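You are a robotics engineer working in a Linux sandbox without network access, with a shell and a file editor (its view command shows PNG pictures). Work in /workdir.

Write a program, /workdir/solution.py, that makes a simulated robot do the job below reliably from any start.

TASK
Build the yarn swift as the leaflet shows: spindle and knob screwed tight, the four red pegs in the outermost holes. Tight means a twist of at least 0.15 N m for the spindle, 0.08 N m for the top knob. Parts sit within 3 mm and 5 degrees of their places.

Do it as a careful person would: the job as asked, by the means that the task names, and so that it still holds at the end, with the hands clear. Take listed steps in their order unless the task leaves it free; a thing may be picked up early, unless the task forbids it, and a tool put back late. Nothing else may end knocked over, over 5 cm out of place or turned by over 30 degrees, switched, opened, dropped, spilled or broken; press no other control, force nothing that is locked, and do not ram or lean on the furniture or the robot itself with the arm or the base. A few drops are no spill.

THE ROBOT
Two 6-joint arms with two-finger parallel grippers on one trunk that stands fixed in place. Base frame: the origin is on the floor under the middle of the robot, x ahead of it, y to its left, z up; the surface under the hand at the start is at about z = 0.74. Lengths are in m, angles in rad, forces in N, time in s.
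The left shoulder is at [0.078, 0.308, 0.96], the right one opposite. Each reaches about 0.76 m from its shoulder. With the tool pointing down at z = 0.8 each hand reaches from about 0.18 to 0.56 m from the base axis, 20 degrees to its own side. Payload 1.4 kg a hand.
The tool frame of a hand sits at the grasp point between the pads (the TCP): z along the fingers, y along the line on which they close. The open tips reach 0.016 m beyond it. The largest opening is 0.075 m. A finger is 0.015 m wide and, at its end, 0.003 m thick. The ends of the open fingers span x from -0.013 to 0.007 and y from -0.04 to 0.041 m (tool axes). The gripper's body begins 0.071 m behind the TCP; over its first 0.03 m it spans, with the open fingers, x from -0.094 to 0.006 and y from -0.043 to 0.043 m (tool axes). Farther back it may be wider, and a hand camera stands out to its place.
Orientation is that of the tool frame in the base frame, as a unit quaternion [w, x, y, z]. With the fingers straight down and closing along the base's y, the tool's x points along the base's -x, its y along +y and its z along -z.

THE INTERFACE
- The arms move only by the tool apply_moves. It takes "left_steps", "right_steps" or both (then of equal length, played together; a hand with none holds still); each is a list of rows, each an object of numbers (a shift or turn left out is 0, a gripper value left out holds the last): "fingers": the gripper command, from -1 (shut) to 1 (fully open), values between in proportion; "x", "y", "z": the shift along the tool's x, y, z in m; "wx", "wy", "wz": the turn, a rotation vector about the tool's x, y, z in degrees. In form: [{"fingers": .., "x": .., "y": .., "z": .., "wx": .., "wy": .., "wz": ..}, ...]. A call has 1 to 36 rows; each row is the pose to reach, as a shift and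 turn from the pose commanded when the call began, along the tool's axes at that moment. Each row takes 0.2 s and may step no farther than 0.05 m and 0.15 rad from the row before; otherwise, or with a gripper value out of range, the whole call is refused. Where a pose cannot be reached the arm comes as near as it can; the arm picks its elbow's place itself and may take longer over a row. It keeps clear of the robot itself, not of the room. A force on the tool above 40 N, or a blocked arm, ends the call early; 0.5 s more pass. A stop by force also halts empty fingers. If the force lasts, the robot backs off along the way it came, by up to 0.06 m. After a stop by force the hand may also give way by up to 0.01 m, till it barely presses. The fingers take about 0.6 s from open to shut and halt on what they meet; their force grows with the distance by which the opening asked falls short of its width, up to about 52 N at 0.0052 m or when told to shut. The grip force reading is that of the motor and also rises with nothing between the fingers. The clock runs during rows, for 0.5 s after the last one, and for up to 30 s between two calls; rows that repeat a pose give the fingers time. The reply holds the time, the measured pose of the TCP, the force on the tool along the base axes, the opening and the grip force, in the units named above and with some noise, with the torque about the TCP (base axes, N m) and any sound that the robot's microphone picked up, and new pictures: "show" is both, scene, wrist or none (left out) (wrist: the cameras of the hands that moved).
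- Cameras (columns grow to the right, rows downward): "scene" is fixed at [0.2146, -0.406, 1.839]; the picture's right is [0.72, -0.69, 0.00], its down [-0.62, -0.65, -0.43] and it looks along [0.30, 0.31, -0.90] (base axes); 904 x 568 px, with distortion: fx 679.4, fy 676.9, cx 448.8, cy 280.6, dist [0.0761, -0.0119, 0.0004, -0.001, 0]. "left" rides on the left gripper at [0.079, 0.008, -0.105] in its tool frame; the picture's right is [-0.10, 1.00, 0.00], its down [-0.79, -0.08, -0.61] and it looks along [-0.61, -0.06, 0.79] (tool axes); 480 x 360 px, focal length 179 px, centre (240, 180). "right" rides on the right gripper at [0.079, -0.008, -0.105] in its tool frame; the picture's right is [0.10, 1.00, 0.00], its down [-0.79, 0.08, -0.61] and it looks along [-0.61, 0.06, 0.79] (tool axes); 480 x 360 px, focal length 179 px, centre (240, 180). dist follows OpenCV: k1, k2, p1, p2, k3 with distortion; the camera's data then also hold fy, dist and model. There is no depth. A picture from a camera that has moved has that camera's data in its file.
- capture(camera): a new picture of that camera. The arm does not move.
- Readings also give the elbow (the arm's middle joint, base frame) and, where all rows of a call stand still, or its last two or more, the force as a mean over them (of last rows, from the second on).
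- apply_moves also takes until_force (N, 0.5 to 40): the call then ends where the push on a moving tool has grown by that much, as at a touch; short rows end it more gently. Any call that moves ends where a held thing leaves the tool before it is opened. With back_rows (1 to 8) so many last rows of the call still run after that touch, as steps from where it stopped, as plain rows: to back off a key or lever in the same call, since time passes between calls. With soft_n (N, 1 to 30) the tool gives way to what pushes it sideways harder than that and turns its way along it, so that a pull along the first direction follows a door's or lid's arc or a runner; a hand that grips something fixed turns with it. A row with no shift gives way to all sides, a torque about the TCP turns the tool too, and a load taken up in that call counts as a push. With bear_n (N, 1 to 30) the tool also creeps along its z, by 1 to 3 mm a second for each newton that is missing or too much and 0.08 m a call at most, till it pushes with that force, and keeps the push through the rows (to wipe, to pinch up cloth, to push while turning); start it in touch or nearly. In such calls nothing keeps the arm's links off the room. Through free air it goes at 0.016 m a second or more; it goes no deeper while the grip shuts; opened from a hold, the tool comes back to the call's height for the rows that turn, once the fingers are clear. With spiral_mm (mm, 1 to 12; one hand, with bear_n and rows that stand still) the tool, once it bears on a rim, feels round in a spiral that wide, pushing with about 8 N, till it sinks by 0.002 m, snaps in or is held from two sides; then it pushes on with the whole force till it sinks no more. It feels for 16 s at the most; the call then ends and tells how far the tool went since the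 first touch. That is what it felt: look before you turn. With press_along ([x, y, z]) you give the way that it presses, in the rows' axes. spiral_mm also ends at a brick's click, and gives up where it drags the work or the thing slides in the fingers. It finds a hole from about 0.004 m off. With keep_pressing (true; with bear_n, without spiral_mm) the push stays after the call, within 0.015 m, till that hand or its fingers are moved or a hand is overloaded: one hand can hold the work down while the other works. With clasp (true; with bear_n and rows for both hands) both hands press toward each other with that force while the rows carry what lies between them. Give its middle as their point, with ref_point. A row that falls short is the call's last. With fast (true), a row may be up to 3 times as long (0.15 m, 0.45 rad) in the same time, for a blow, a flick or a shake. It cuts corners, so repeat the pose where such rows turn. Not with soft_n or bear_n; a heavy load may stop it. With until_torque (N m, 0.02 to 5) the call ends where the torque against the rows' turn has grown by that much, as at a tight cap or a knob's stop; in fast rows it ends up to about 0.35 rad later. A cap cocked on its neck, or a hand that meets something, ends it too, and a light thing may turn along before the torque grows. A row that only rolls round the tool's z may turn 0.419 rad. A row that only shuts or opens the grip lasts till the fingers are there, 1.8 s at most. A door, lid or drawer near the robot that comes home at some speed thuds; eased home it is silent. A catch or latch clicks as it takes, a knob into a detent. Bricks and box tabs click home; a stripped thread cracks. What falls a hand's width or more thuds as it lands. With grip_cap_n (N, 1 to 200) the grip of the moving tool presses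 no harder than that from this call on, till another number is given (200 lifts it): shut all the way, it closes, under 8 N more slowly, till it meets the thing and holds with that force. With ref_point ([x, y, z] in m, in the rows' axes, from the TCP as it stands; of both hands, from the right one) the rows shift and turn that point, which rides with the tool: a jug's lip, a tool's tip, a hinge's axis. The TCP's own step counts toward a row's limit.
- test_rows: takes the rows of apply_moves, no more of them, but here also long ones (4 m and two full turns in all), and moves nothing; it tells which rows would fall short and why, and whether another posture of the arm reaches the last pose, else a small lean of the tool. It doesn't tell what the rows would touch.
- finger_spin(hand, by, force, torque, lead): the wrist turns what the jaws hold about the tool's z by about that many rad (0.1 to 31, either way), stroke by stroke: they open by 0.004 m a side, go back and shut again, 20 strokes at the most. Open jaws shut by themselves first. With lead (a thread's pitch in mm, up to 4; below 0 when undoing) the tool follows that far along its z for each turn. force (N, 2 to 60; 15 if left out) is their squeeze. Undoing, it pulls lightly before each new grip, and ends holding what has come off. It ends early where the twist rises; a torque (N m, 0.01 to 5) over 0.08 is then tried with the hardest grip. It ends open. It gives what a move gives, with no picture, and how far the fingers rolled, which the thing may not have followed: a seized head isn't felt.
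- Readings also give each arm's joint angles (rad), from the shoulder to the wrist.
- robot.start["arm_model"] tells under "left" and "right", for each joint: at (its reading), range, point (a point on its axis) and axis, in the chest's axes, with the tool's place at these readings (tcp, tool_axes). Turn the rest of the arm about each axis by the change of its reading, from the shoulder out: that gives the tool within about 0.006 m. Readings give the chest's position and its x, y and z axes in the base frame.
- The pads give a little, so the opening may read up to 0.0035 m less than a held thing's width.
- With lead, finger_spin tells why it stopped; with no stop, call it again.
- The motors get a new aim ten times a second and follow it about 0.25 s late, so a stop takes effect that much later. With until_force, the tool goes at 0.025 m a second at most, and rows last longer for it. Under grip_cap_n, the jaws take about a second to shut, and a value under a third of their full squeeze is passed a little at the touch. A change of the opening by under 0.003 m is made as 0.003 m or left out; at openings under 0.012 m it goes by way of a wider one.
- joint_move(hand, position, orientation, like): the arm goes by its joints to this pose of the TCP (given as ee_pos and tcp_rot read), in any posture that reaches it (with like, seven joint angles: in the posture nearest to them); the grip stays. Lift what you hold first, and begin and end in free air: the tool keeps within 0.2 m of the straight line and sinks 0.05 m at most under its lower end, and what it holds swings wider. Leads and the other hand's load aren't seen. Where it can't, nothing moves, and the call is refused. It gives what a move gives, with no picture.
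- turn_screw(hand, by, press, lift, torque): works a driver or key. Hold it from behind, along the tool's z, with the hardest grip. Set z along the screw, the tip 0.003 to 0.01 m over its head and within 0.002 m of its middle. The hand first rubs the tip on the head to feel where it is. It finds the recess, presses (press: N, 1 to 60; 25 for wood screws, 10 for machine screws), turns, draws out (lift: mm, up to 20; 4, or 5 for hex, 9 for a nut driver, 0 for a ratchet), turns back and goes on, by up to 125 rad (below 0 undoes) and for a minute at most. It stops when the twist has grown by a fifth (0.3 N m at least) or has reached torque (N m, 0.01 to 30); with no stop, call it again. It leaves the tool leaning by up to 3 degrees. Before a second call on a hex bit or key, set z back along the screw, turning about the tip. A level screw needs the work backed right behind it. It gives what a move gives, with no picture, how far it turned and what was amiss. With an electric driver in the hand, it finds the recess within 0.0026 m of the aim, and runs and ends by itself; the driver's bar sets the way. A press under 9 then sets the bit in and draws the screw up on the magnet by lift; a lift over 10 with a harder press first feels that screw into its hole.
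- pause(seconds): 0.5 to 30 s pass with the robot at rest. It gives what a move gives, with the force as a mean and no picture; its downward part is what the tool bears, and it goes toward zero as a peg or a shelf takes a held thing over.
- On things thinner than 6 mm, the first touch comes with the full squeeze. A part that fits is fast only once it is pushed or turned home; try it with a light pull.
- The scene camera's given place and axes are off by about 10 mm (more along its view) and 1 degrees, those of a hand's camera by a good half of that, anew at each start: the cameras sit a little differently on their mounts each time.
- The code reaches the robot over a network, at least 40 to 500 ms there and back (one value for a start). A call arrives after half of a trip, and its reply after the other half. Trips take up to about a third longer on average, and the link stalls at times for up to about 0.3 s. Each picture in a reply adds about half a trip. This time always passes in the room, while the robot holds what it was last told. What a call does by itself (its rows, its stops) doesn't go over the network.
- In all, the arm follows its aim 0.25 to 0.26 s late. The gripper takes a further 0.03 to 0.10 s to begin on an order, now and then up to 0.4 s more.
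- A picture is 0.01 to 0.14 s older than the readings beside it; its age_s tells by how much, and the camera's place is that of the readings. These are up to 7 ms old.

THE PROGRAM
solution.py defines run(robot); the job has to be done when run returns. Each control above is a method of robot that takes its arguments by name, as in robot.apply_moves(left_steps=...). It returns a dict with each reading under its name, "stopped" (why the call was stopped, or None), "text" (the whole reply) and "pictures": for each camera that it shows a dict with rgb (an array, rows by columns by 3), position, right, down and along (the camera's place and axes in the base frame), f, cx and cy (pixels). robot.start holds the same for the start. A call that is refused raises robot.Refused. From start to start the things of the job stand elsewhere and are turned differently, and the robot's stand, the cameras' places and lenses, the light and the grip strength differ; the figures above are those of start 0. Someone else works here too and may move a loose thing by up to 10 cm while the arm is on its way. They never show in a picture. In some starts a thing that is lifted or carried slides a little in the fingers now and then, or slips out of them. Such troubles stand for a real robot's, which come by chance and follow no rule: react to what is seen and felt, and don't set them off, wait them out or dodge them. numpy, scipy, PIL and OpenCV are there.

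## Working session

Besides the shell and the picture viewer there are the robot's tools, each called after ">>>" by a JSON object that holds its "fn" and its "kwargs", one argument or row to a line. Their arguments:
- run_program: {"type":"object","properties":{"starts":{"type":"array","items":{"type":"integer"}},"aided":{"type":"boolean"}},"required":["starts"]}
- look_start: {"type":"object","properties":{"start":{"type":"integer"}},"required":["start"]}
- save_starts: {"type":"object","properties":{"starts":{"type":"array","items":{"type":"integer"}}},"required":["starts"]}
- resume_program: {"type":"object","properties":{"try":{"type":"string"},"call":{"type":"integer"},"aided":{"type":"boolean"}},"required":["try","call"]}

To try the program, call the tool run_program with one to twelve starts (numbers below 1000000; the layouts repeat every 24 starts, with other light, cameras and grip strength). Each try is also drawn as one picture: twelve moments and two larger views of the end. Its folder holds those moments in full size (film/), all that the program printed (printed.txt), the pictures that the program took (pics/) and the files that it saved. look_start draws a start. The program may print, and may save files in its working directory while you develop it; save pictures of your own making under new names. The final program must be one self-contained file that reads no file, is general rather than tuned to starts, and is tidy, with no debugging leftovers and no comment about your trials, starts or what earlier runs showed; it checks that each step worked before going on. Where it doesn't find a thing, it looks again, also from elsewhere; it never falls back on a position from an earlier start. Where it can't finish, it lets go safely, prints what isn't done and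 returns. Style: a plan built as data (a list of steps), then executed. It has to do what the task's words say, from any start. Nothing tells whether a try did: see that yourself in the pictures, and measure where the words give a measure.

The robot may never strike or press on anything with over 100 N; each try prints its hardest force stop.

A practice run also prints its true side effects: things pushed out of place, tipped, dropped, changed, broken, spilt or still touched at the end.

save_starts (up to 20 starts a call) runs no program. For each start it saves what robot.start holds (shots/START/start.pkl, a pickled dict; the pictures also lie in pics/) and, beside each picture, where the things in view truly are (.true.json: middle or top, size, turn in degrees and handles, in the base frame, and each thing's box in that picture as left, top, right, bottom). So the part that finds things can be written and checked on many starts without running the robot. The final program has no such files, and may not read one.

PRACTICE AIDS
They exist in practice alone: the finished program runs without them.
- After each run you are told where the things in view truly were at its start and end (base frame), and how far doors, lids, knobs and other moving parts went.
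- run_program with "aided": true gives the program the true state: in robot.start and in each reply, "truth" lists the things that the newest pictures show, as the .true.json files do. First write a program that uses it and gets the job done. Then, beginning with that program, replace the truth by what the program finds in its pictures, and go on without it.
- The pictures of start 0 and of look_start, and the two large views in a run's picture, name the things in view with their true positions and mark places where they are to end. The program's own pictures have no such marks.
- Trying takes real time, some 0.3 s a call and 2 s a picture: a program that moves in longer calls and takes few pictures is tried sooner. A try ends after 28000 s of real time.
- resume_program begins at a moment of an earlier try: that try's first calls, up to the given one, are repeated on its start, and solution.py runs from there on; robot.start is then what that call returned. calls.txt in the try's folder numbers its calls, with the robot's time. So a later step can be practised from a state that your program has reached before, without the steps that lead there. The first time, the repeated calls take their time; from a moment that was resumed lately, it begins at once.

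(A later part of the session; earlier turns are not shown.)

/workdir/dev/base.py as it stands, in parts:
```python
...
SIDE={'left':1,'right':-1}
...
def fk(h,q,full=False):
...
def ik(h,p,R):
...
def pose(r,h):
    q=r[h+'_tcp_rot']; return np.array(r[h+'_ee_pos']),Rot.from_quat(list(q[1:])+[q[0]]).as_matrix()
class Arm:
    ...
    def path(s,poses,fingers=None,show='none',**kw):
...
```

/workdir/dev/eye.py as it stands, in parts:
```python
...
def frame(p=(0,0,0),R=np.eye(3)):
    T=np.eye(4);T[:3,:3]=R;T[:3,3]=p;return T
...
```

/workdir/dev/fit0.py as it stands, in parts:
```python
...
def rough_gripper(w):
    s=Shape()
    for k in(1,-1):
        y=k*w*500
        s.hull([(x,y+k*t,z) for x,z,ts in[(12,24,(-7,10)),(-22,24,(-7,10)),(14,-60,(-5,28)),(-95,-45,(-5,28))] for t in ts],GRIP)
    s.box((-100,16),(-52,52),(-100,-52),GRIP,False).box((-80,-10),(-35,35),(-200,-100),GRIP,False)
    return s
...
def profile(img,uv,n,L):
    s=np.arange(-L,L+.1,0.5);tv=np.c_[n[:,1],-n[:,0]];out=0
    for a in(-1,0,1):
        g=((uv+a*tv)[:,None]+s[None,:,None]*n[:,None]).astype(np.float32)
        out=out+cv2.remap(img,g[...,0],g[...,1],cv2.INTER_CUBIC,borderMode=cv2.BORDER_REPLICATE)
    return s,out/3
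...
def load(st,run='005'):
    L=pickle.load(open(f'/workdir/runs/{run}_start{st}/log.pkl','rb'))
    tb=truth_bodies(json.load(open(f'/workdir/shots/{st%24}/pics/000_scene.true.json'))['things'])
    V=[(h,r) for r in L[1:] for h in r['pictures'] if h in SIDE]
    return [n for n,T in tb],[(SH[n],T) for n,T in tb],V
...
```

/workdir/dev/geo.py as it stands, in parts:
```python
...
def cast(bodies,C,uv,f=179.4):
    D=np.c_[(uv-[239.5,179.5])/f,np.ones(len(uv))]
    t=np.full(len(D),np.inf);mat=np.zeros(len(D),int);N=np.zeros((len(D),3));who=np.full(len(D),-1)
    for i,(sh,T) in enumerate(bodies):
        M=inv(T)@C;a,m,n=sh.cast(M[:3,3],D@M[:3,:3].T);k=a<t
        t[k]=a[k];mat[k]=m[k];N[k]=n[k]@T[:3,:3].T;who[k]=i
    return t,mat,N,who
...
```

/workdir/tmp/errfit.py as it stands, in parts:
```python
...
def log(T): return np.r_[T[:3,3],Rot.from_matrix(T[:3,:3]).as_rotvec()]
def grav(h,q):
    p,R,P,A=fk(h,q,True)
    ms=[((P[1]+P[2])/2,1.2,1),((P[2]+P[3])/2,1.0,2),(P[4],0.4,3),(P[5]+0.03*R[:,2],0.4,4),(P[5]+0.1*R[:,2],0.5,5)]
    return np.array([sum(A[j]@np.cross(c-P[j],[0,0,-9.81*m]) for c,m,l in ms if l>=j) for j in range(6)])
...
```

View /workdir/tmp/w.png

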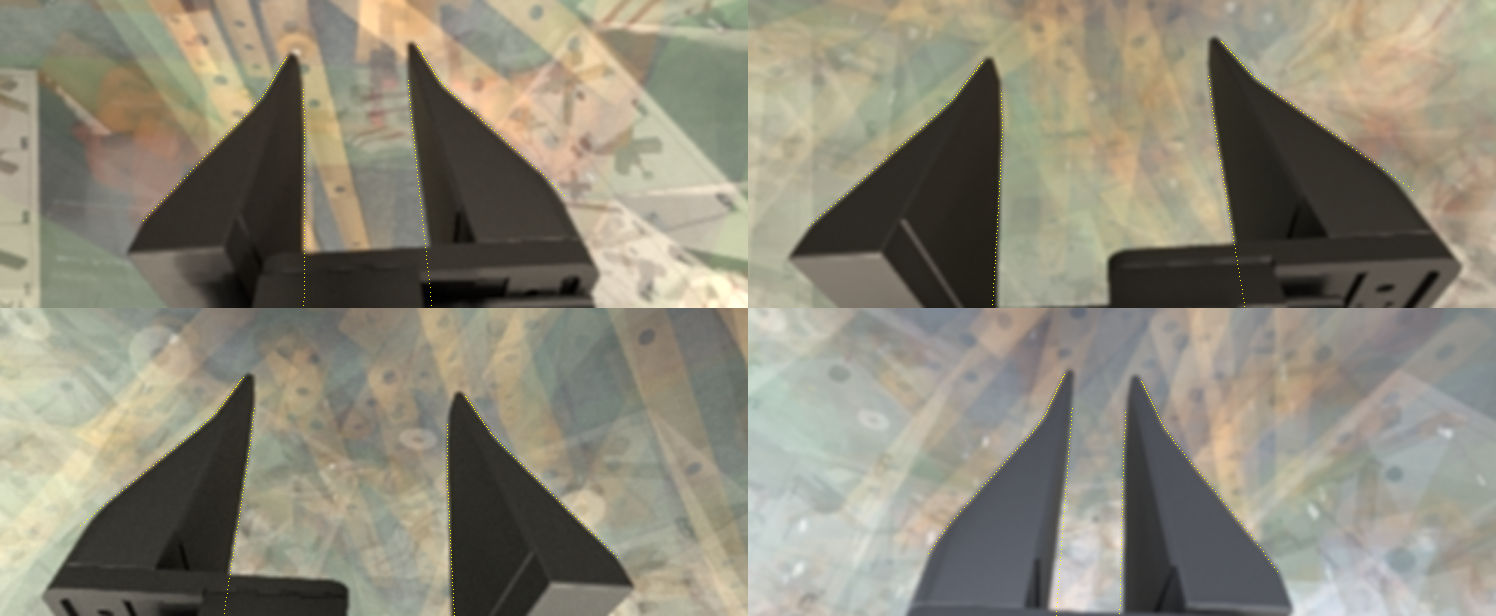

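```bash
cd /workdir
cat > tmp/a.py <<'E'
import sys; sys.path.insert(0,'/workdir/dev')
from fit0 import *
nm='ANY FELT TABLE PINE WALNUT RED WHITE BRASS BLACK STEEL HOLE GRIP'.split()
rng=np.random.default_rng(0)
for st in (8,9,1):
    names,B,V=load(st);O=pickle.load(open(f'tmp/poses{st}.pkl','rb'))
    for hh in SIDE:
        D={}
        for (h,r),o in zip(V,O):
            if h!=hh or o['med']>.4: continue
            G=(rough_gripper(r[h+'_gripper_width']),o['C']@inv(o['C0'])@frame(*pose(r,h)))
            uv=np.stack(np.meshgrid(np.arange(0,480,2),np.arange(0,240,2)),-1).reshape(-1,2)
            t,mat,N,who=cast(B+[G],o['C'],uv*1.);m=(mat+20*(N[:,2]<.7)).reshape(120,240).astype(np.uint8)
            pure=(cv2.erode(m,np.ones((3,3)))==cv2.dilate(m,np.ones((3,3))))&(t<.45).reshape(120,240)
            l=np.log(cv2.GaussianBlur(r['pictures'][h]['rgb'].astype(np.float32),(0,0),1)+8)[:240:2,::2]
            F=np.dstack([l.mean(2),l[...,0]-l[...,2],l[...,1]-(l[...,0]+l[...,2])/2])
            for k in np.unique(m[pure]): D.setdefault(k,[]).append(F[pure&(m==k)])
        print(st,hh)
        if hh=='left' or st==8:
          for k in sorted(D):
            a=np.vstack(D[k])
            if len(a)>15 and k%20 not in (0,11): print(f'  {nm[k%20]:7}{"side" if k>19 else "top ":5}',*[' '.join(f'{v:5.2f}' for v in np.percentile(a[:,i],[10,50,90]))+' |' for i in range(3)])
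E
python3 tmp/a.py
```

```text
8 left
  FELT   top    3.51  4.40  4.59 | -0.07 -0.02  0.02 |  0.01  0.01  0.02 |
  TABLE  top    4.11  4.63  4.90 |  0.11  0.13  0.24 |  0.03  0.20  0.21 |
  PINE   top    3.99  4.84  5.03 |  0.56  0.67  0.77 |  0.06  0.09  0.11 |
  WALNUT top    3.12  4.28  4.47 |  0.62  0.73  0.81 | -0.02 -0.01  0.01 |
  RED    top    3.85  3.89  4.34 |  0.13  0.64  1.00 | -0.32 -0.19  0.01 |
  WHITE  top    5.22  5.23  5.28 |  0.18  0.19  0.19 |  0.03  0.03  0.03 |
  BLACK  top    3.67  3.82  4.27 |  0.08  0.11  0.14 |  0.00  0.01  0.01 |
  STEEL  top    3.43  4.35  4.63 |  0.08  0.13  0.27 | -0.00  0.01  0.04 |
  HOLE   top    2.82  3.57  4.64 |  0.42  0.72  1.15 |  0.01  0.06  0.17 |
  PINE   side   3.42  3.63  4.01 |  0.55  0.66  0.90 |  0.06  0.08  0.10 |
  WALNUT side   3.25  3.48  3.69 |  0.50  0.69  0.78 | -0.03 -0.01  0.01 |
  RED    side   3.26  3.53  4.70 |  0.13  1.17  1.35 | -0.34 -0.19  0.11 |
  BLACK  side   3.02  3.17  3.31 |  0.02  0.05  0.08 | -0.01  0.01  0.02 |
  STEEL  side   3.76  4.24  4.67 |  0.02  0.12  0.40 |  0.00  0.01  0.06 |
8 right
  FELT   top    3.64  4.46  4.64 | -0.10 -0.07 -0.02 |  0.01  0.02  0.03 |
  TABLE  top    4.15  4.60  4.99 |  0.04  0.08  0.17 |  0.04  0.20  0.22 |
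  PINE   top    4.09  4.92  5.09 |  0.51  0.59  0.68 |  0.07  0.09  0.11 |
  WALNUT top    3.50  4.26  4.48 |  0.52  0.66  0.76 | -0.02  0.00  0.02 |
  WHITE  top    4.25  5.27  5.34 |  0.14  0.15  0.16 |  0.03  0.04  0.05 |
  BRASS  top    3.25  4.02  4.95 |  0.92  1.26  1.37 |  0.16  0.39  0.43 |
  BLACK  top    3.22  3.87  4.34 |  0.02  0.07  0.10 |  0.00  0.02  0.03 |
  HOLE   top    2.84  3.88  4.62 |  0.13  0.57  0.98 |  0.00  0.06  0.14 |
  PINE   side   2.94  3.51  4.11 |  0.50  0.62  0.75 |  0.04  0.07  0.11 |
  WALNUT side   3.09  3.52  3.73 |  0.38  0.58  0.70 | -0.04 -0.01  0.01 |
  RED    side   3.36  3.52  3.76 |  1.07  1.19  1.33 | -0.33 -0.25 -0.12 |
  BLACK  side   2.88  3.14  3.38 | -0.06 -0.01  0.04 | -0.02  0.01  0.04 |
  STEEL  side   4.05  4.29  4.54 | -0.04  0.05  0.59 | -0.01  0.02  0.07 |
9 left
  FELT   top    3.85  4.26  4.44 | -0.23 -0.11 -0.06 | -0.01 -0.00  0.01 |
  TABLE  top    4.04  4.42  4.82 | -0.03  0.02  0.13 |  0.01  0.17  0.20 |
  PINE   top    4.25  4.72  4.92 |  0.45  0.53  0.63 |  0.05  0.07  0.08 |
  WALNUT top    3.86  4.17  4.33 |  0.45  0.60  0.69 | -0.04 -0.02 -0.01 |
  RED    top    3.72  4.19  4.36 |  0.76  0.85  0.97 | -0.36 -0.34 -0.27 |
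  BLACK  top    3.60  3.78  4.04 | -0.08  0.01  0.05 | -0.02 -0.01  0.01 |
  HOLE   top    2.79  3.35  4.35 |  0.16  0.64  0.96 | -0.01  0.04  0.10 |
  PINE   side   3.38  3.60  3.89 |  0.40  0.51  0.65 |  0.03  0.05  0.08 |
  WALNUT side   3.19  3.43  3.66 |  0.42  0.57  0.68 | -0.05 -0.03 -0.00 |
  RED    side   3.38  3.68  4.05 |  0.77  1.01  1.11 | -0.41 -0.35 -0.19 |
  BLACK  side   2.82  2.98  3.13 | -0.08 -0.04  0.00 | -0.02 -0.01  0.01 |
  STEEL  side   3.84  4.12  4.37 | -0.08  0.01  0.20 | -0.02 -0.01  0.02 |
9 right
1 left
  FELT   top    3.69  4.42  4.59 | -0.20 -0.14 -0.10 | -0.02 -0.01 -0.00 |
  TABLE  top    4.16  4.59  4.85 | -0.02  0.00  0.11 |  0.01  0.17  0.19 |
  PINE   top    4.15  4.84  5.04 |  0.44  0.53  0.62 |  0.04  0.06  0.08 |
  WALNUT top    3.51  4.29  4.45 |  0.49  0.61  0.69 | -0.04 -0.03 -0.01 |
  RED    top    3.41  4.36  4.46 |  0.80  0.91  1.00 | -0.37 -0.36 -0.33 |
  BLACK  top    3.65  3.81  4.07 | -0.06 -0.02  0.01 | -0.03 -0.02 -0.00 |
  STEEL  top    3.91  4.34  4.73 | -0.17 -0.01  0.10 | -0.05 -0.01  0.01 |
  HOLE   top    2.81  3.51  4.53 | -0.02  0.61  0.91 | -0.01  0.04  0.11 |
  PINE   side   3.39  3.58  3.88 |  0.39  0.50  0.65 |  0.02  0.05  0.07 |
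  WALNUT side   3.24  3.50  3.70 |  0.35  0.54  0.67 | -0.06 -0.04 -0.01 |
  RED    side   3.19  3.48  3.78 |  0.91  1.08  1.20 | -0.40 -0.31 -0.18 |
  BLACK  side   2.93  3.12  3.31 | -0.13 -0.08 -0.05 | -0.04 -0.02  0.01 |
  STEEL  side   3.77  4.20  4.41 | -0.10  0.05  0.30 | -0.02 -0.01  0.01 |
1 right
```

```bash
cd /workdir; python3 - <<'E'
import cv2,numpy as np,pickle
ims=[]
for s in range(24):
    r=pickle.load(open(f'shots/{s}/start.pkl','rb'))
    if s<3 or s>21: print(r['chest position'],r['left_ee_pos'],r['right_ee_pos'])
    ims.append(cv2.resize(r['pictures']['right']['rgb'][...,::-1],(240,180),interpolation=cv2.INTER_AREA))
cv2.imwrite('tmp/w.png',np.vstack([np.hstack(ims[i:i+6]) for i in range(0,24,6)]))
print({tuple(np.round(pickle.load(open(f'shots/{s}/start.pkl','rb'))['chest position'],3)) for s in range(24)})
import json
for s in range(24):
    tr=json.load(open(f'/workdir/shots/{s}/pics/000_scene.true.json'))['things'];d={t['name']:t for t in tr}
    if 'swift leaflet' in d and 'work board' in d:
        b=d['work board']['centre'];l=d['swift leaflet'];print(s,np.round(np.subtract(l['centre'][:2],b[:2]),3),l['yaw'],d['work board']['foot_top_z'],end='; ')
E
```

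```text
[0.0, -0.0001, 0.9601] [0.2874, 0.4239, 0.9658] [0.3425, -0.1945, 0.9691]
[0.0, -0.0001, 0.9601] [0.2964, 0.4071, 0.9672] [0.3384, -0.3147, 0.9689]
[-0.0001, -0.0002, 0.96] [0.2843, 0.4362, 0.9674] [0.2974, -0.1509, 0.9688]
[-0.0001, 0.0, 0.96] [0.2801, 0.4396, 0.9678] [0.3037, -0.1367, 0.9694]
[0.0001, 0.0, 0.9599] [0.2825, 0.4354, 0.9985] [0.3468, -0.1896, 0.9692]
{(np.float64(0.0), np.float64(-0.0), np.float64(0.96))}
0 [ 0.305 -0.337] -90.0 [0.74, 0.765]; 1 [ 0.315 -0.34 ] -90.0 [0.74, 0.765]; 3 [ 0.308 -0.34 ] -90.0 [0.74, 0.765]; 4 [ 0.308 -0.35 ] -90.0 [0.74, 0.765]; 7 [ 0.307 -0.326] -90.0 [0.74, 0.765]; 8 [ 0.307 -0.325] -90.0 [0.74, 0.765]; 10 [ 0.302 -0.312] -93.0 [0.74, 0.765]; 11 [ 0.297 -0.333] -90.0 [0.74, 0.765]; 13 [ 0.311 -0.346] -90.0 [0.74, 0.765]; 14 [ 0.308 -0.296] -88.0 [0.74, 0.765]; 15 [ 0.31  -0.323] -90.0 [0.74, 0.765]; 16 [ 0.295 -0.328] -91.0 [0.74, 0.765]; 19 [ 0.31  -0.259] -89.0 [0.74, 0.765]; 23 [ 0.31  -0.291] -87.0 [0.74, 0.765]; 
```

View /workdir/tmp/w.png

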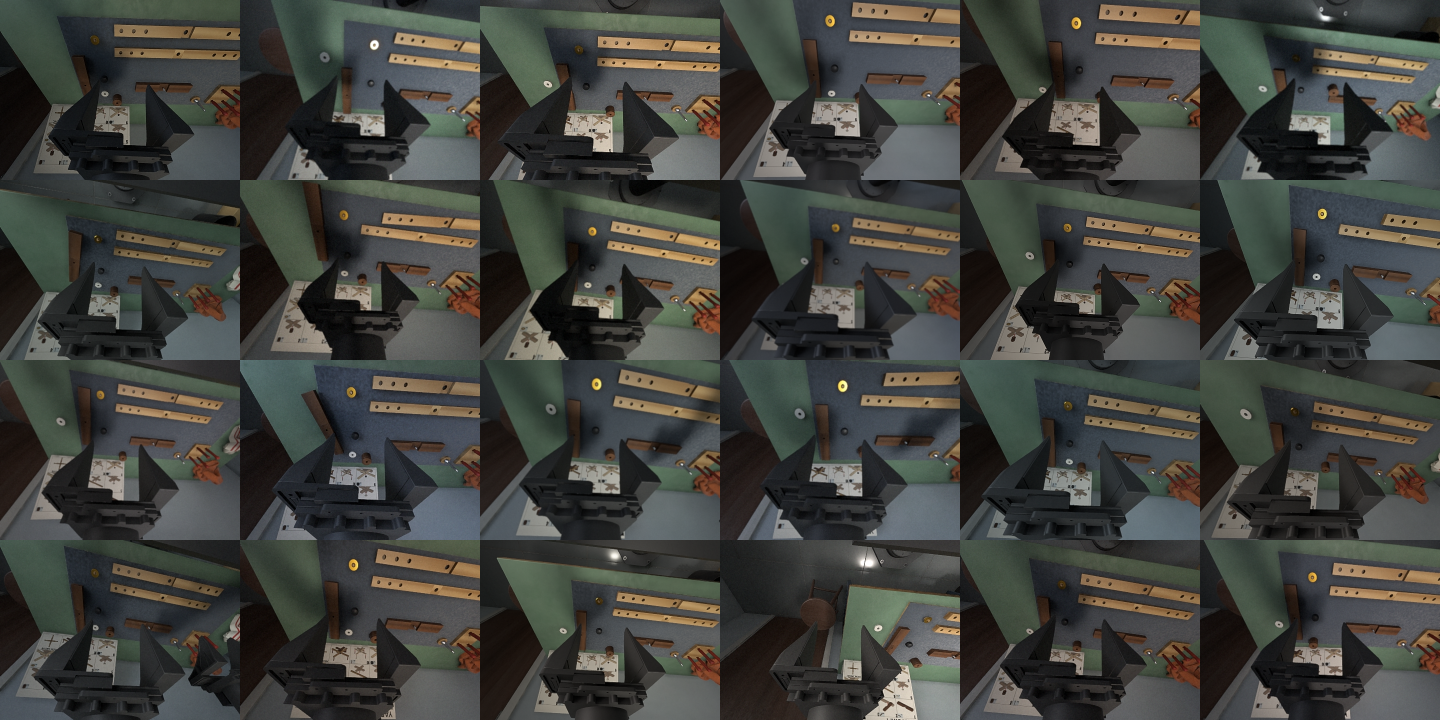

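```bash
cd /workdir; cat > dev/truth.py <<'E'
import json,glob,numpy as np
def truth(s):
    d={}
    for f in sorted(glob.glob(f'/workdir/shots/{s%24}/pics/*.true.json')):
        for t in json.load(open(f))['things']:
            d[t['name'] if t['name']!='skein peg' else ('peg',*t['centre'][:2])]=t
    return d
if __name__=='__main__':
  for s in range(24):
    d=truth(s);u=d['upper arm'];f=d['studded foot'];b=d.get('work board',{'centre':[f['centre'][0]-.055,f['centre'][1]],'yaw':None})
    c=np.array(b['centre'][:2]);R=lambda k:(np.array(d[k]['centre'][:2])-c).round(3).tolist() if k in d else None
    print(s,c,b['yaw'],'foot',R('studded foot'),f['yaw'],'up',R('upper arm'),u['yaw'],'knob',R('top knob'),'wash',R('brass washer'),'towel',R('tea towel'), *([R('wooden collar'),R('bearing ring'),R('cross foot'),R('lower arm')] if s>20 else []))
E
python3 dev/truth.py
```

```text
0 [ 0.44  -0.003] -89.0 foot [0.055, 0.002] -89.0 up [-0.092, -0.002] -89.0 knob [0.026, -0.254] wash [-0.118, -0.273] towel [-0.038, 0.504]
1 [0.43 0.  ] -90.0 foot [0.055, 0.0] -90.0 up [-0.092, 0.0] -90.0 knob [0.02, -0.255] wash [-0.125, -0.27] towel [-0.028, 0.501]
2 [0.43 0.05] -90.0 foot [0.055, 0.0] -90.0 up [-0.092, 0.0] -90.0 knob [0.02, -0.255] wash [-0.125, -0.27] towel [-0.028, 0.501]
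3 [0.38 0.05] -90.0 foot [0.055, 0.0] -90.0 up [-0.092, 0.0] -90.0 knob [0.02, -0.255] wash [-0.125, -0.27] towel [-0.028, 0.501]
4 [0.387 0.06 ] -89.0 foot [0.055, 0.001] -89.0 up [-0.092, -0.002] -89.0 knob [0.024, -0.255] wash [-0.121, -0.272] towel [-0.035, 0.491]
5 [0.482 0.061] -91.0 foot [0.055, -0.001] -91.0 up [-0.092, 0.003] -91.0 knob [0.014, -0.255] wash [-0.132, -0.267] towel [-0.03, 0.49]
6 [0.439 0.161] -92.0 foot [0.055, -0.001] -92.0 up [-0.092, 0.004] -92.0 knob [0.011, -0.255] wash [-0.135, -0.265] towel [-0.037, 0.49]
7 [0.428 0.013] -90.0 foot [0.055, 0.0] -90.0 up [-0.092, 0.001] -90.0 knob [0.018, -0.255] wash [-0.127, -0.269] towel [-0.026, 0.488]
8 [0.43 0.  ] -90.0 foot [0.055, 0.0] -90.0 up [-0.092, 0.0] -90.0 knob [0.02, -0.255] wash [-0.125, -0.27] towel [-0.028, 0.501]
9 [0.43 0.  ] -90.0 foot [0.055, 0.0] -90.0 up [-0.092, 0.0] -90.0 knob [0.02, -0.255] wash [-0.125, -0.27] towel [-0.028, 0.501]
10 [0.436 0.   ] -90.0 foot [0.055, 0.0] -90.0 up [-0.092, 0.001] -90.0 knob [0.02, -0.255] wash [-0.125, -0.269] towel [-0.034, 0.501]
11 [0.43 0.05] -90.0 foot [0.055, 0.0] -90.0 up [-0.092, 0.0] -90.0 knob [0.02, -0.255] wash [-0.125, -0.27] towel [-0.028, 0.501]
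12 [0.38 0.05] -90.0 foot [0.055, 0.0] -90.0 up [-0.092, 0.0] -90.0 knob [0.02, -0.255] wash [-0.125, -0.27] towel [-0.028, 0.501]
13 [0.434 0.056] -90.0 foot [0.055, 0.0] -90.0 up [-0.092, 0.001] -90.0 knob [0.019, -0.255] wash [-0.126, -0.269] towel [-0.032, 0.495]
14 [0.38 0.16] -90.0 foot [0.055, 0.0] -90.0 up [-0.092, 0.001] -90.0 knob [0.019, -0.255] wash [-0.126, -0.269] towel None
15 [0.38 0.05] -90.0 foot [0.055, 0.0] -90.0 up [-0.092, 0.0] -90.0 knob [0.02, -0.255] wash [-0.125, -0.27] towel None
16 [0.43 0.1 ] -90.0 foot [0.055, 0.0] -90.0 up [-0.092, 0.0] -90.0 knob [0.02, -0.255] wash [-0.125, -0.27] towel [-0.028, 0.501]
17 [0.447 0.059] -90.0 foot [0.055, 0.0] -90.0 up [-0.092, 0.0] -90.0 knob [0.02, -0.255] wash [-0.124, -0.27] towel [-0.045, 0.492]
18 [0.387 0.005] -90.0 foot [0.055, 0.001] -90.0 up [-0.092, 0.0] -90.0 knob [0.021, -0.254] wash [-0.124, -0.27] towel None
19 [0.386 0.157] -91.0 foot [0.055, 0.0] -91.0 up [-0.092, 0.001] -91.0 knob [0.018, -0.255] wash [-0.128, -0.268] towel [-0.034, 0.494]
20 [ 0.436 -0.034] -91.0 foot [0.055, -0.002] -91.0 up [-0.091, 0.002] -91.0 knob [0.014, -0.256] wash [-0.131, -0.267] towel [-0.034, 0.485]
21 [0.482 0.166] None foot [0.055, 0.0] -92.0 up [-0.092, 0.004] -92.0 knob [0.012, -0.254] wash [-0.133, -0.264] towel [-0.03, 0.485] [0.139, -0.147] [-0.063, -0.434] [0.035, -0.335] [-0.152, 0.006]
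22 [0.432 0.059] -91.0 foot [0.055, -0.001] -91.0 up [-0.092, 0.002] -91.0 knob [0.015, -0.255] wash [-0.13, -0.268] towel [-0.03, 0.492] [0.144, -0.188] [0.103, -0.425] [0.039, -0.336] [-0.152, 0.003]
23 [0.43 0.05] -90.0 foot [0.055, 0.0] -90.0 up [-0.092, 0.0] -90.0 knob [0.02, -0.255] wash [-0.125, -0.27] towel [-0.028, 0.501] [0.155, -0.257] [0.072, -0.415] [0.021, -0.336] [-0.152, 0.0]
```

```bash
cd /workdir; cat > tmp/a.py <<'E'
import sys; sys.path.insert(0,'/workdir/dev');sys.path.insert(0,'tmp')
from base import *
from errfit import grav
for st in (8,9,1):
    L=pickle.load(open(f'runs/005_start{st}/log.pkl','rb'))
    for h in SIDE:
        rows=[];prev=None
        for r in L[1:]:
            if 'cmd' not in r or r['cmd'][0]!=h: continue
            qc=ik(h,*r['cmd'][1:]);q=ik(h,*pose(r,h))
            if qc is None or q is None or 'reach' in r['text']: prev=q;continue
            p,R,P,A=fk(h,q,True);J=np.c_[np.cross(A,p-P),A]
            tau=J@np.r_[r[h+'_force'],r[h+'_wrist_torque']]
            if prev is not None: rows.append(np.r_[qc-q,tau,q-prev,grav(h,q)])
            prev=q
        D=np.array(rows);lag,tau,dq,g=D[:,:6],D[:,6:12],D[:,12:18],D[:,18:]
        print(st,h,len(D))
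        o=[]
        for j in range(6):
            k=(abs(dq[:,j])>.06)&(abs(lag[:,j])<.05)
            a=np.linalg.lstsq(np.c_[lag[k,j],np.ones(k.sum())],tau[k,j],rcond=None)[0]
            X=np.c_[np.ones(k.sum()),np.sign(dq[k,j])];b=np.linalg.lstsq(X,lag[k,j]*1e3,rcond=None)[0]
            X2=np.c_[X,g[k,j]-g[k,j].mean(),X[:,1]*(g[k,j]-g[k,j].mean())];b2=np.linalg.lstsq(X2,lag[k,j]*1e3,rcond=None)[0]
            o.append([-a[0],np.std(tau[k,j]-a[0]*lag[k,j]),*b,np.std(lag[k,j]*1e3-X@b),*b2[2:],np.std(lag[k,j]*1e3-X2@b2),g[k,j].std()])
        for n,v in zip('kp tausd bias d sd bias/g d/g sd2 gsd'.split(),np.array(o).T): print(f'   {n:7}',v.round(2))
E
python3 tmp/a.py; grep -n "def grav" -A8 tmp/errfit.py
```

```text
8 left 38
   kp      [ 28.7 -19.5  65.5 -60.4  -1.2   8.9]
   tausd   [0.2 0.2 0.7 0.7 0.1 0.1]
   bias    [-0.5  2.3 -4.   0.5  0.4  0.2]
   d       [ 4.2 10.7  7.8  5.   8.1  5.4]
   sd      [2.  4.7 7.1 3.6 3.  3.2]
   bias/g  [  0.    0.5   2.5   1.9 -11.6   0. ]
   d/g     [ 0.   1.2 -0.3  0.7 -9.2  0. ]
   sd2     [2.  4.2 7.  3.5 2.5 3.2]
   gsd     [0.  2.1 0.3 0.3 0.1 0. ]
8 right 135
   kp      [ 45.8 -18.4 107.4 -80.4   5.    3.3]
   tausd   [0.3 0.5 0.7 0.7 0.1 0.1]
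   bias    [-0.3  0.7 -2.   2.   0.2 -0.8]
   d       [ 2.2 12.2  8.8  4.7  6.5  4.5]
   sd      [1.9 4.2 3.6 4.5 1.8 4.2]
   bias/g  [ 0.  -0.2 -4.   7.  -2.5 -0. ]
   d/g     [ 0.   1.8  3.2 -3.5  3.5 -0. ]
   sd2     [1.9 3.2 3.2 4.  1.8 4.2]
   gsd     [0.  1.7 0.4 0.3 0.1 0. ]
9 left 38
   kp      [ 19.5 -28.3 114.1 -60.9   7.    7.6]
   tausd   [0.3 0.4 0.9 0.8 0.1 0.1]
   bias    [-0.2 -0.  -1.7  1.  -0.3  0.1]
   d       [ 2.5 10.8  6.1  5.   6.2  5.4]
   sd      [1.5 3.  4.8 3.9 2.  2.7]
   bias/g  [ 0.  -0.8  1.5  2.2  1.9  0. ]
   d/g     [ 0.   0.7  0.6  4.1  3.7 -0. ]
   sd2     [1.5 2.8 4.8 3.8 2.  2.7]
   gsd     [0.  1.6 0.2 0.2 0.1 0. ]
9 right 135
   kp      [ 55.3 -19.7 112.4 -76.9  -0.6   9.2]
   tausd   [0.2 0.3 0.7 0.7 0.1 0.1]
   bias    [ 0.3  0.2 -1.2  0.6 -0.4  0.1]
   d       [ 3.2 11.7  6.7  4.   5.1  5. ]
   sd      [1.6 6.  4.3 3.9 2.  2.5]
   bias/g  [ 0.   0.9  3.8 -4.8 -1.5  0. ]
   d/g     [ 0.   2.2 -0.8  2.   2.9  0. ]
   sd2     [1.6 4.7 4.  3.7 2.  2.5]
   gsd     [0.  2.  0.4 0.3 0.1 0. ]
1 left 38
   kp      [ 16.2 -31.2  92.  -63.7   1.6   8.8]
   tausd   [0.2 0.4 0.8 0.8 0.1 0.1]
   bias    [-0.3 -1.2 -0.4 -0.4 -0.2  0. ]
   d       [ 2.8 12.4  8.4  4.9  7.   5.9]
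   sd      [2.6 4.8 7.6 5.  2.2 3.3]
   bias/g  [ 0.  -0.1  6.5 -3.1 -4.3  0. ]
   d/g     [ 0.   1.6 -2.1  3.1  2.4 -0. ]
   sd2     [2.6 4.1 7.4 4.9 2.1 3.3]
   gsd     [0.  1.8 0.3 0.3 0.1 0. ]
1 right 135
   kp      [ 57.3 -35.3  67.3 -26.4  -0.4   8.1]
   tausd   [0.3 0.4 1.1 0.8 0.1 0.1]
   bias    [-0.  -0.9 -1.7  2.3  0.3  0.5]
   d       [2.8 9.3 5.8 4.4 5.9 5.2]
   sd      [2.4 3.6 7.4 5.  2.5 3.4]
   bias/g  [ 0.  -0.3  3.9 -0.5 -8.9 -0. ]
   d/g     [ 0.   0.8  0.4  5.6 -3.5  0. ]
   sd2     [2.4 3.4 7.2 4.8 2.3 3.4]
   gsd     [0.  1.7 0.4 0.3 0.1 0. ]
6:def grav(h,q):
7-    p,R,P,A=fk(h,q,True)
8-    ms=[((P[1]+P[2])/2,1.2,1),((P[2]+P[3])/2,1.0,2),(P[4],0.4,3),(P[5]+0.03*R[:,2],0.4,4),(P[5]+0.1*R[:,2],0.5,5)]
9-    return np.array([sum(A[j]@np.cross(c-P[j],[0,0,-9.81*m]) for c,m,l in ms if l>=j) for j in range(6)])
10-def run(model,n):
11-  for st in (8,9,1):
12-    O=pickle.load(open(f'tmp/poses{st}.pkl','rb'))
13-    for h in SIDE:
14-        D=[o for o in O if o['h']==h and o['med']<0.45 and o['n']>200]
```

```bash
cd /workdir; cat > tmp/a.py <<'E'
import sys; sys.path.insert(0,'/workdir/dev');sys.path.insert(0,'tmp')
from base import *
D=[]
for run in ['005_start8','005_start9','005_start1','006_start8','007_start8']:
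    L=pickle.load(open(f'runs/{run}/log.pkl','rb'))
    for r in L[1:]:
        if 'cmd' not in r: continue
        h=r['cmd'][0];qc=ik(h,*r['cmd'][1:]);q=ik(h,*pose(r,h))
        if qc is None or q is None or 'reach' in r['text'] or abs(qc-q).max()>.035: continue
        p,R,P,A=fk(h,q,True);J=np.c_[np.cross(A,p-P),A]
        D.append((J,qc-q,np.r_[r[h+'_force'],r[h+'_wrist_torque']],run))
print(len(D))
def test(name,f,rows):
    X=np.vstack([(-f(J)*l)[rows] for J,l,w,_ in D]);y=np.concatenate([w[rows] for J,l,w,_ in D])
    k=np.linalg.lstsq(X,y,rcond=None)[0];print(name,k.round(1),'res',(y-X@k).reshape(len(D),-1).std(0),'of',y.reshape(len(D),-1).std(0))
F,T=slice(0,3),slice(3,6)
test('inv F',np.linalg.inv,F);test('inv T',np.linalg.inv,T)
test('pinv F',lambda J:np.linalg.pinv(J[:,:3]),F)
for lam in(1e-4,1e-3,1e-2):
    g=lambda J:np.linalg.solve(J.T@J+lam*np.eye(6),J.T);test(f'damp F {lam}',g,F);test('damp T',g,T)
for J,l,w,run in D[-60::6]: print(run,(l*1e3).round(1),w,(J@w).round(2))
E
python3 tmp/a.py
```

```text
614
inv F [ 30.3  44.4  14.3 -14.5  -3.4  -0.1] res [2.4715 1.5086 0.9439] of [3.2135 1.9593 0.985 ]
inv T [-0.9  0.4 -0.3  1.6  4.1  3.2] res [0.0316 0.0351 0.0285] of [0.037  0.0388 0.0345]
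pinv F [ 37.7  38.8 159.7  53.5   0.3  95.1] res [2.6094 1.6014 1.0287] of [3.2135 1.9593 0.985 ]
damp F 0.0001 [ 30.3  44.8  15.5 -14.9  -3.4  -0.1] res [2.4619 1.5016 0.9371] of [3.2135 1.9593 0.985 ]
damp T [-0.9  0.4 -0.3  1.6  4.1  3.2] res [0.0316 0.0351 0.0285] of [0.037  0.0388 0.0345]
damp F 0.001 [ 30.5  47.7  21.3 -16.2  -3.1   0.1] res [2.4261 1.4769 0.9105] of [3.2135 1.9593 0.985 ]
damp T [-0.9  0.4 -0.2  1.6  4.1  3.2] res [0.0316 0.035  0.0285] of [0.037  0.0388 0.0345]
damp F 0.01 [34.4 62.  41.4 -9.  -2.1  0.4] res [2.4503 1.5095 0.9455] of [3.2135 1.9593 0.985 ]
damp T [-0.7  0.6 -0.2  2.2  4.2  3.6] res [0.0315 0.0348 0.0285] of [0.037  0.0388 0.0345]
006_start8 [ -6.7 -21.5   9.9  -1.5   0.1   4. ] [ 4.3   2.9  -1.3   0.02 -0.03 -0.05] [ 0.15 -0.02 -1.27 -1.27  0.06 -0.08]
006_start8 [ -0.5   9.4 -13.8  13.8   1.3   1. ] [-3.5  -1.5   0.    0.   -0.05 -0.06] [ 0.11  0.33  1.1   0.88  0.02 -0.06]
006_start8 [ -1.2 -11.4 -16.4   7.8   1.2   0.9] [ 3.6   2.4  -1.6   0.03 -0.06  0.02] [ 0.18  0.24 -0.9  -1.09  0.06 -0.01]
007_start8 [  2.6  11.7  -8.5 -10.1   4.8   3.6] [-4.    1.    1.1  -0.02  0.06 -0.04] [-0.13  0.06  1.16  0.86 -0.05 -0.06]
007_start8 [ -1.7  -6.2  -6.4   0.8  -6.8 -10.7] [-0.7   0.9  -1.9   0.01 -0.04  0.02] [ 0.26  0.68  0.83  0.3   0.17 -0.01]
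007_start8 [-4.2 -1.3  3.5 -9.   6.5  6.8] [ 2.1   0.8   0.7  -0.05  0.06 -0.05] [ 0.09 -0.42 -0.99 -0.48  0.05 -0.02]
007_start8 [-0.6 17.4 -9.8  6.6  2.9 -3.4] [-3.8  -2.1  -0.1   0.   -0.09 -0.02] [ 0.02  0.5   1.28  0.96 -0.06  0.07]
007_start8 [-0.5  7.9  1.7 -6.1  1.8 -1.5] [-3.2  -1.7  -0.4   0.01 -0.02  0.01] [ 0.07  0.59  1.18  0.83 -0.01  0.08]
007_start8 [  1.3 -18.6  16.6 -16.3   8.6   8.3] [ 3.3   1.9  -0.6  -0.07  0.04 -0.04] [-0.05 -0.18 -1.07 -0.83 -0.05 -0.03]
007_start8 [-2.2 17.  -5.  -1.8  5.  -4.5] [ 1.    0.3   2.7  -0.02 -0.01  0.05] [ 0.43 -1.43 -0.89 -0.19  0.16  0.  ]
```

```bash
cd /workdir; python3 - <<'E'
import pickle
print({(k,tuple(sorted(pickle.load(open(f'shots/{s}/start.pkl','rb'))['pictures'][k]))) for s in range(24) for k in('left','right')})
print({tuple(pickle.load(open(f'shots/{s}/start.pkl','rb'))['pictures'][k][x] for x in('f','cx','cy')) for s in range(24) for k in('left','right')})
E
mkdir -p src; cat > src/a_geometry.py <<'E'
"""Builds the yarn swift of the leaflet with two arms, guided by the cameras on the hands.

One Kalman filter holds the poses of all parts and the errors of the arms and their cameras. It is
corrected by matching the edges of simple solids to each picture. The steps in PLAN use it to grasp,
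carry, fit and screw the parts, and each step checks its result before the next one begins.
"""
from dataclasses import dataclass
from functools import cached_property
from itertools import product

import cv2
import numpy as np
from scipy.spatial.transform import Rotation

MM = 1e-3
DEG = np.pi / 180
UP = np.array([0.0, 0.0, 1.0])


class Trouble(Exception):
    """A step did not work out."""


# ---------------------------------------------------------------------------------------------
# Frames
# ---------------------------------------------------------------------------------------------

def rx(angle):
    c, s = np.cos(angle), np.sin(angle)
    return np.array([[1, 0, 0], [0, c, -s], [0, s, c]])


def ry(angle):
    c, s = np.cos(angle), np.sin(angle)
    return np.array([[c, 0, s], [0, 1, 0], [-s, 0, c]])


def rz(angle):
    c, s = np.cos(angle), np.sin(angle)
    return np.array([[c, -s, 0], [s, c, 0], [0, 0, 1]])


def frame(position=(0, 0, 0), rotation=np.eye(3)):
    pose = np.eye(4)
    pose[:3, :3], pose[:3, 3] = rotation, position
    return pose


def flat(x=0.0, y=0.0, z=0.0, yaw=0.0):
    return frame((x, y, z), rz(yaw))


def inv(pose):
    return frame(-pose[:3, 3] @ pose[:3, :3], pose[:3, :3].T)


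def apply(pose, points):
    return np.asarray(points) @ pose[:3, :3].T + pose[:3, 3]


def nudge(step):
    """The pose that a shift and a rotation vector stand for."""
    return frame(step[:3], cv2.Rodrigues(np.array(step[3:], float))[0])


def twist(pose):
    """The shift and the rotation vector of a pose."""
    return np.r_[pose[:3, 3], Rotation.from_matrix(pose[:3, :3]).as_rotvec()]


def adjoint(pose):
    """Takes a small twist in a frame's own axes to the axes of its parent."""
    result = np.zeros((6, 6))
    result[:3, :3] = result[3:, 3:] = pose[:3, :3]
    result[:3, 3:] = np.cross(pose[:3, 3], pose[:3, :3].T).T
    return result


def unit(vectors):
    return vectors / np.maximum(np.linalg.norm(vectors, axis=-1, keepdims=True), 1e-12)


def wrap(angle, period=2 * np.pi):
    return (angle + period / 2) % period - period / 2


def yaw_of(pose):
    return np.arctan2(pose[1, 0], pose[0, 0])


def tilt_of(pose):
    return np.arccos(np.clip(pose[2, 2], -1, 1))


def spread(x, y, z, about_x, about_y, about_z):
    """Standard deviations of a pose, given in mm and degrees."""
    return np.array([x * MM, y * MM, z * MM, about_x * DEG, about_y * DEG, about_z * DEG])


# ---------------------------------------------------------------------------------------------
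# Arm kinematics
# ---------------------------------------------------------------------------------------------

SIDES = {"left": 1, "right": -1}
DOWN = np.diag([-1.0, 1.0, -1.0])
LOWEST = np.array([-2.5, -1.53, 0.30, -1.53, -1.5, -2.05])
HIGHEST = np.array([2.5, 2.05, 3.05, 1.535, 1.5, 2.05])
UPPER_ARM, FOREARM, ELBOW_BEND = 0.264, np.hypot(0.245, 0.06), np.arctan2(0.06, 0.245)
LINKS = np.array([[0, 0, 0], [0.02, 0, 0], [0, 0, UPPER_ARM], [0.245, 0, 0.06], [0, 0, -0.074], [0, 0, 0]])
WRIST_TO_TOOL = np.array([-0.044, 0, -0.1663])


def shoulder(side):
    return np.array([0.06, 0.3 * SIDES[side], 0.96])


def pointing(yaw, lean):
    """The tool's axes with the fingers down, tilted by lean toward the heading yaw."""
    return rz(yaw) @ ry(-lean) @ DOWN


def forward(side, angles):
    """The tool's pose and, as columns, the twist that each joint gives it."""
    point, axes, screws = shoulder(side), np.eye(3), np.zeros((6, 6))
    turns = angles - np.array([0, 0, 1, 1, 0, 0]) * np.pi / 2
    for joint, about in enumerate((2, 1, 1, 1, 0, 2)):
        point = point + axes @ LINKS[joint]
        screws[:3, joint], screws[3:, joint] = point, axes[:, about]
        axes = axes @ (rx, ry, rz)[about](turns[joint])
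    screws[:3] = np.cross(screws[:3].T, screws[3:].T).T
    return frame(point + axes @ WRIST_TO_TOOL, axes @ DOWN), screws


def backward(side, poses):
    """The joint angles for one tool pose or an array of them; a straight elbow where out of reach."""
    axes = poses[..., :3, :3] @ DOWN
    x, y, z = np.moveaxis(poses[..., :3, 3] - axes @ WRIST_TO_TOOL - shoulder(side), -1, 0)
    heading = np.arctan2(y, x)
    c, s = np.cos(heading)[..., None], np.sin(heading)[..., None]
    ahead, across = c * axes[..., 0, :] + s * axes[..., 1, :], c * axes[..., 1, :] - s * axes[..., 0, :]
    pitch = np.arctan2(ahead[..., 2], axes[..., 2, 2])
    out = np.hypot(x, y) - LINKS[1, 0] - LINKS[4, 2] * np.sin(pitch)
    up = z - LINKS[4, 2] * np.cos(pitch)
    bend = np.arccos(np.clip((out ** 2 + up ** 2 - UPPER_ARM ** 2 - FOREARM ** 2) / (2 * UPPER_ARM * FOREARM), -1, 1))
    lift = np.arctan2(out, up) - np.arctan2(FOREARM * np.sin(bend), UPPER_ARM + FOREARM * np.cos(bend))
    elbow = bend + ELBOW_BEND
    return np.stack([heading, lift, elbow, pitch + np.pi - lift - elbow,
                     -np.arcsin(across[..., 2]), np.arctan2(across[..., 0], across[..., 1])], -1)


def slack(angles):
    """How far the joint nearest to its limit is from it."""
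    return np.minimum(angles - LOWEST, HIGHEST - angles).min(-1)


E
cat > src/b_shapes.py <<'E'
# ---------------------------------------------------------------------------------------------
# Shapes
# ---------------------------------------------------------------------------------------------

UNKNOWN, FELT, TABLE, PINE, WALNUT, RED, WHITE, BRASS, BLACK, STEEL, HOLE, GRIPPER = range(12)
# Brightness, warmth and greenness of each material against the felt, on a logarithmic scale.
COLOURS = np.array([[0, 0, 0], [0, 0, 0], [0.2, 0.13, 0.45], [0.45, 0.65, 0.18], [-0.1, 0.7, -0.05],
                    [-0.1, 1.05, -0.8], [0.85, 0.2, 0.05], [0.2, 1.25, 0.9], [-0.6, 0.1, 0],
                    [0, 0.1, 0], [-2, 0, 0], [-2, 0.05, 0]])


class Shape:
    """The convex solids and the sharp edges of a thing, given in mm in its own frame."""

    def __init__(self):
        self.lofts, self.cones, self.holes, self.lines, self.grains = [], [], [], [], []

    def line(self, *corners):
        for start, end in zip(corners, corners[1:]):
            self.lines.append(self.dotted(np.array(start) * MM, np.array(end) * MM))
        return self

    @staticmethod
    def dotted(start, end):
        count = max(1, int(np.linalg.norm(end - start) / MM))
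        step = (end - start) / count
        return start + np.outer(np.arange(count) + 0.5, step), np.tile(step, (count, 1))

    def circle(self, x, z, radius):
        count = 4 * max(8, int(1.5 * radius))
        for quarter in np.split((np.arange(count) + 0.5) * 2 * np.pi / count, 4):
            c, s = radius * np.cos(quarter), radius * np.sin(quarter)
            self.lines.append((np.c_[x + c, s, z + 0 * c] * MM, np.c_[-s, c, 0 * c] * 2 * np.pi / count * MM))
        return self

    def loft(self, low, high, material):
        """The solid between two level rectangles, each given as (x0, x1, y0, y1, z)."""
        low, high = np.array(low) * MM, np.array(high) * MM
        signs = np.array([-1, 1, -1, 1])
        slopes = (high[:4] - low[:4]) / (high[4] - low[4])
        normals = np.vstack([signs[:, None] * np.c_[[1, 1, 0, 0], [0, 0, 1, 1], -slopes], -UP, UP])
        limits = np.r_[signs * (low[:4] - slopes * low[4]), -low[4], high[4]]
        self.lofts.append((normals, limits, material))
        for x0, x1, y0, y1, z in np.linspace(low, high, 2 + int((high[4] - low[4]) / 0.008)):
            self.grains += product(np.linspace(x0, x1, 2 + int((x1 - x0) / 0.012)),
                                   np.linspace(y0, y1, 2 + int((y1 - y0) / 0.012)), [z])
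        return self

    def box(self, x, y, z, material):
        return self.loft((*x, *y, z[0]), (*x, *y, z[1]), material)

    def outline(self, corners, y):
        """The edges of a prism with these (x, z) corners."""
        for (x0, z0), (x1, z1) in zip(corners, corners[1:] + corners[:1]):
            self.line((x1, y[0], z1), (x0, y[0], z0), (x0, y[1], z0), (x1, y[1], z1))
        return self

    def block(self, x, y, z, material):
        return self.box(x, y, z, material).outline([(x[0], z[0]), (x[1], z[0]), (x[1], z[1]), (x[0], z[1])], y)

    def lathe(self, profile, material):
        """A round solid about z with these (radius, z) corners."""
        for (r0, z0), (r1, z1) in zip(profile, profile[1:]):
            if z1 > z0:
                self.cones.append((np.array([z0, z1, r0, r1]) * MM, material))
        for radius, z in profile:
            self.circle(0, z, radius)
            self.grains += list(np.vstack([points for points, _ in self.lines[-4:]])[::4])
        return self

    def hole(self, x, z, radius):
        self.holes.append(np.array([x, z, radius]) * MM)
        return self.circle(x, z, radius)

    @cached_property
    def cloud(self):
        return np.array(self.grains)

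    @cached_property
    def corners(self):
        return np.array(list(product(*zip(self.cloud.min(0) - MM, self.cloud.max(0) + MM))))

    def edges(self, eye):
        """Points on the edges as seen from eye, their steps along the edge and the edge's number."""
        lines = list(self.lines)
        for (z0, z1, r0, r1), _ in self.cones:
            sine = (r0 + (r1 - r0) * (eye[2] - z0) / (z1 - z0)) / max(np.hypot(eye[0], eye[1]), 1e-9)
            if abs(sine) < 1:
                for angle in np.arctan2(eye[1], eye[0]) + np.array([1, -1]) * np.arccos(sine):
                    out = np.array([np.cos(angle), np.sin(angle), 0])
                    lines.append(self.dotted(r0 * out + z0 * UP, r1 * out + z1 * UP))
        points, steps = zip(*lines)
        return np.vstack(points), np.vstack(steps), np.repeat(np.arange(len(lines)), [len(p) for p in points])

    def cast(self, eye, rays):
        """The depth, material and normal of the first surface on each ray from eye."""
        depth, material, normal = np.full(len(rays), np.inf), np.zeros(len(rays), int), np.zeros(rays.shape)

        def record(reached, hit, stuff):
            hit &= (reached > 0) & (reached < depth)
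            depth[hit], material[hit] = reached[hit], stuff
            return hit

        with np.errstate(all="ignore"):
            for normals, limits, stuff in self.lofts:
                rate = normals @ rays.T
                crossing = (limits - normals @ eye)[:, None] / rate
                entries = np.where(rate < 0, crossing, -np.inf)
                entry = entries.max(0)
                hit = record(entry, entry <= np.where(rate >= 0, crossing, np.inf).min(0), stuff)
                normal[hit] = unit(normals)[entries[:, hit].argmax(0)]
            for (z0, z1, r0, r1), stuff in self.cones:
                slope = (r1 - r0) / (z1 - z0)
                level = r0 + slope * (eye[2] - z0)
                a = rays[:, 0] ** 2 + rays[:, 1] ** 2 - (slope * rays[:, 2]) ** 2
                b = rays[:, :2] @ eye[:2] - level * slope * rays[:, 2]
                entry = (-b - np.sqrt(b * b - a * (eye[:2] @ eye[:2] - level ** 2))) / a
                hit = record(entry, abs(eye[2] + entry * rays[:, 2] - (z0 + z1) / 2) <= (z1 - z0) / 2, stuff)
                outward = unit(eye[:2] + entry[hit, None] * rays[hit, :2])
                normal[hit] = unit(np.c_[outward, np.full(len(outward), -slope)])
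                for z, radius, facing in ((z0, r0, -1), (z1, r1, 1)):
                    if (eye[2] - z) * facing > 0:
                        entry = (z - eye[2]) / rays[:, 2]
                        off = np.hypot(eye[0] + entry * rays[:, 0], eye[1] + entry * rays[:, 1])
                        normal[record(entry, off <= radius, stuff)] = facing * UP
            spots = eye + depth[:, None] * rays
            for x, z, radius in self.holes:
                material[(abs(spots[:, 2] - z) < 1e-5) & (np.hypot(spots[:, 0] - x, spots[:, 1]) < radius)] = HOLE
        return depth, material, normal


def lapped_bar(length, width, height, material, notch_up):
    """A bar along x with a half-lap notch that takes another of its kind."""
    end, notch, half, y = length / 2, width / 2 + 0.5, height / 2, (-width / 2, width / 2)
    whole, cut = (0, height) if notch_up else (height, 0)
    shape = Shape().box((-end, -notch), y, (0, height), material).box((notch, end), y, (0, height), material)
    shape.box((-notch, notch), y, sorted((whole, half)), material)
    return shape.outline([(-end, whole), (end, whole), (end, cut), (notch, cut), (notch, half),
                          (-notch, half), (-notch, cut), (-end, cut)], y)


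def long_arm(notch_up):
    shape = lapped_bar(420, 28, 18, PINE, notch_up).hole(0, 9 if notch_up else 18, 5.7)
    for x in (120, 155, 190):
        shape.hole(x, 18, 5).hole(-x, 18, 5)
    return shape


def finger(sign):
    """A finger in the tool's axes, with its gripping face at y = 0."""
    sections = [(-68, -94, 24.5), (-52, -70, 23.5), (-16.5, -26.7, 8.2), (-2, -18.2, 5.5), (12.5, -5.3, 2.95)]
    rectangles = [(back, 6, *sorted((0, sign * thick)), z) for z, back, thick in sections]
    shape = Shape()
    for low, high in zip(rectangles, rectangles[1:]):
        shape.loft(low, high, GRIPPER)
    shape.line(*[(6, sign * thick, z) for z, _, thick in sections])
    return shape.line(*[(back, 0, z) for z, back, _ in sections[2:]])


FINGERS = {sign: finger(sign) for sign in (1, -1)}
PALM = Shape().box((-94, 7), (-45, 45), (-105, -60), GRIPPER).box((-80, -8), (-36, 36), (-200, -105), GRIPPER)
CAMERA = Shape().box((-16, 16), (-16, 16), (-32, -1), GRIPPER)
BOARD_X, BOARD_Y, BOARD_THICKNESS = 0.18, 0.37, 0.008
BOARD = Shape().block((-180, 180), (-370, 370), (-8, 0), FELT)
TABLE_TOP = Shape().box((-215, 400), (-520, 620), (-30, -8), TABLE)
# The room that is left to the leaflet behind the board and to the cloths beside it.
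SURROUNDINGS = (Shape().loft((200, 450, -600, -30, -8), (330, 450, -600, -30, 260), UNKNOWN)
                .box((-170, 120), (385, 650), (-8, 50), UNKNOWN))
PEG_HOLES = [(x * MM, y * MM) for x in (-35, 35) for y in (-27.5, 27.5)]


@dataclass(frozen=True)
class Kind:
    """A sort of thing: its shape, and its outline from above (mm) at the height where it shows best."""
    shape: Shape
    material: int
    length: float
    width: float
    level: float
    round: bool = True
    rest: float = 0.0


KINDS = {
    "studded foot": Kind(lapped_bar(240, 40, 20, WALNUT, True).lathe([(3, 10), (3, 31)], STEEL),
                         WALNUT, 240, 40, 14, round=False),
    "cross foot": Kind(lapped_bar(240, 40, 20, WALNUT, False).hole(0, 20, 3.6), WALNUT, 240, 40, 14, round=False),
    "lower arm": Kind(long_arm(True), PINE, 420, 28, 13, round=False),
    "upper arm": Kind(long_arm(False), PINE, 420, 28, 13, round=False),
    "peg block": Kind(Shape().block((-53, 53), (-45, 45), (0, 12), PINE), PINE, 106, 90, 9, round=False),
    "spindle holder": Kind(Shape().lathe([(20, 0), (20, 11)], PINE), PINE, 40, 40, 8),
    "collar": Kind(Shape().lathe([(22, 0), (22, 40)], WALNUT).hole(0, 40, 5.7), WALNUT, 44, 44, 22),
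    "ring": Kind(Shape().lathe([(17, 0), (17, 8)], WHITE).hole(0, 8, 5.7), WHITE, 34, 34, 8),
    "washer": Kind(Shape().lathe([(13.5, 0), (13.5, 3)], BRASS).hole(0, 3, 5.7), BRASS, 27, 27, 2, rest=9),
    "knob": Kind(Shape().lathe([(15, 0), (15, 14), (13, 15), (8, 18), (1, 19)], BLACK), BLACK, 30, 30, 9),
    "spindle": Kind(Shape().lathe([(10, 0), (10, 20), (5, 20), (5, 70), (3, 70), (3, 80)], STEEL), STEEL, 20, 20, 20),
    "peg": Kind(Shape().lathe([(4.5, 0), (4.5, 20), (6.5, 20), (5.5, 82), (7, 88), (7, 92), (4, 96)], RED),
                RED, 14, 14, 90),
}


E
```

```text
{('left', ('age_s', 'along', 'cx', 'cy', 'down', 'f', 'position', 'rgb', 'right')), ('right', ('age_s', 'along', 'cx', 'cy', 'down', 'f', 'position', 'rgb', 'right'))}
{(179.4, 240.0, 180.0)}
```

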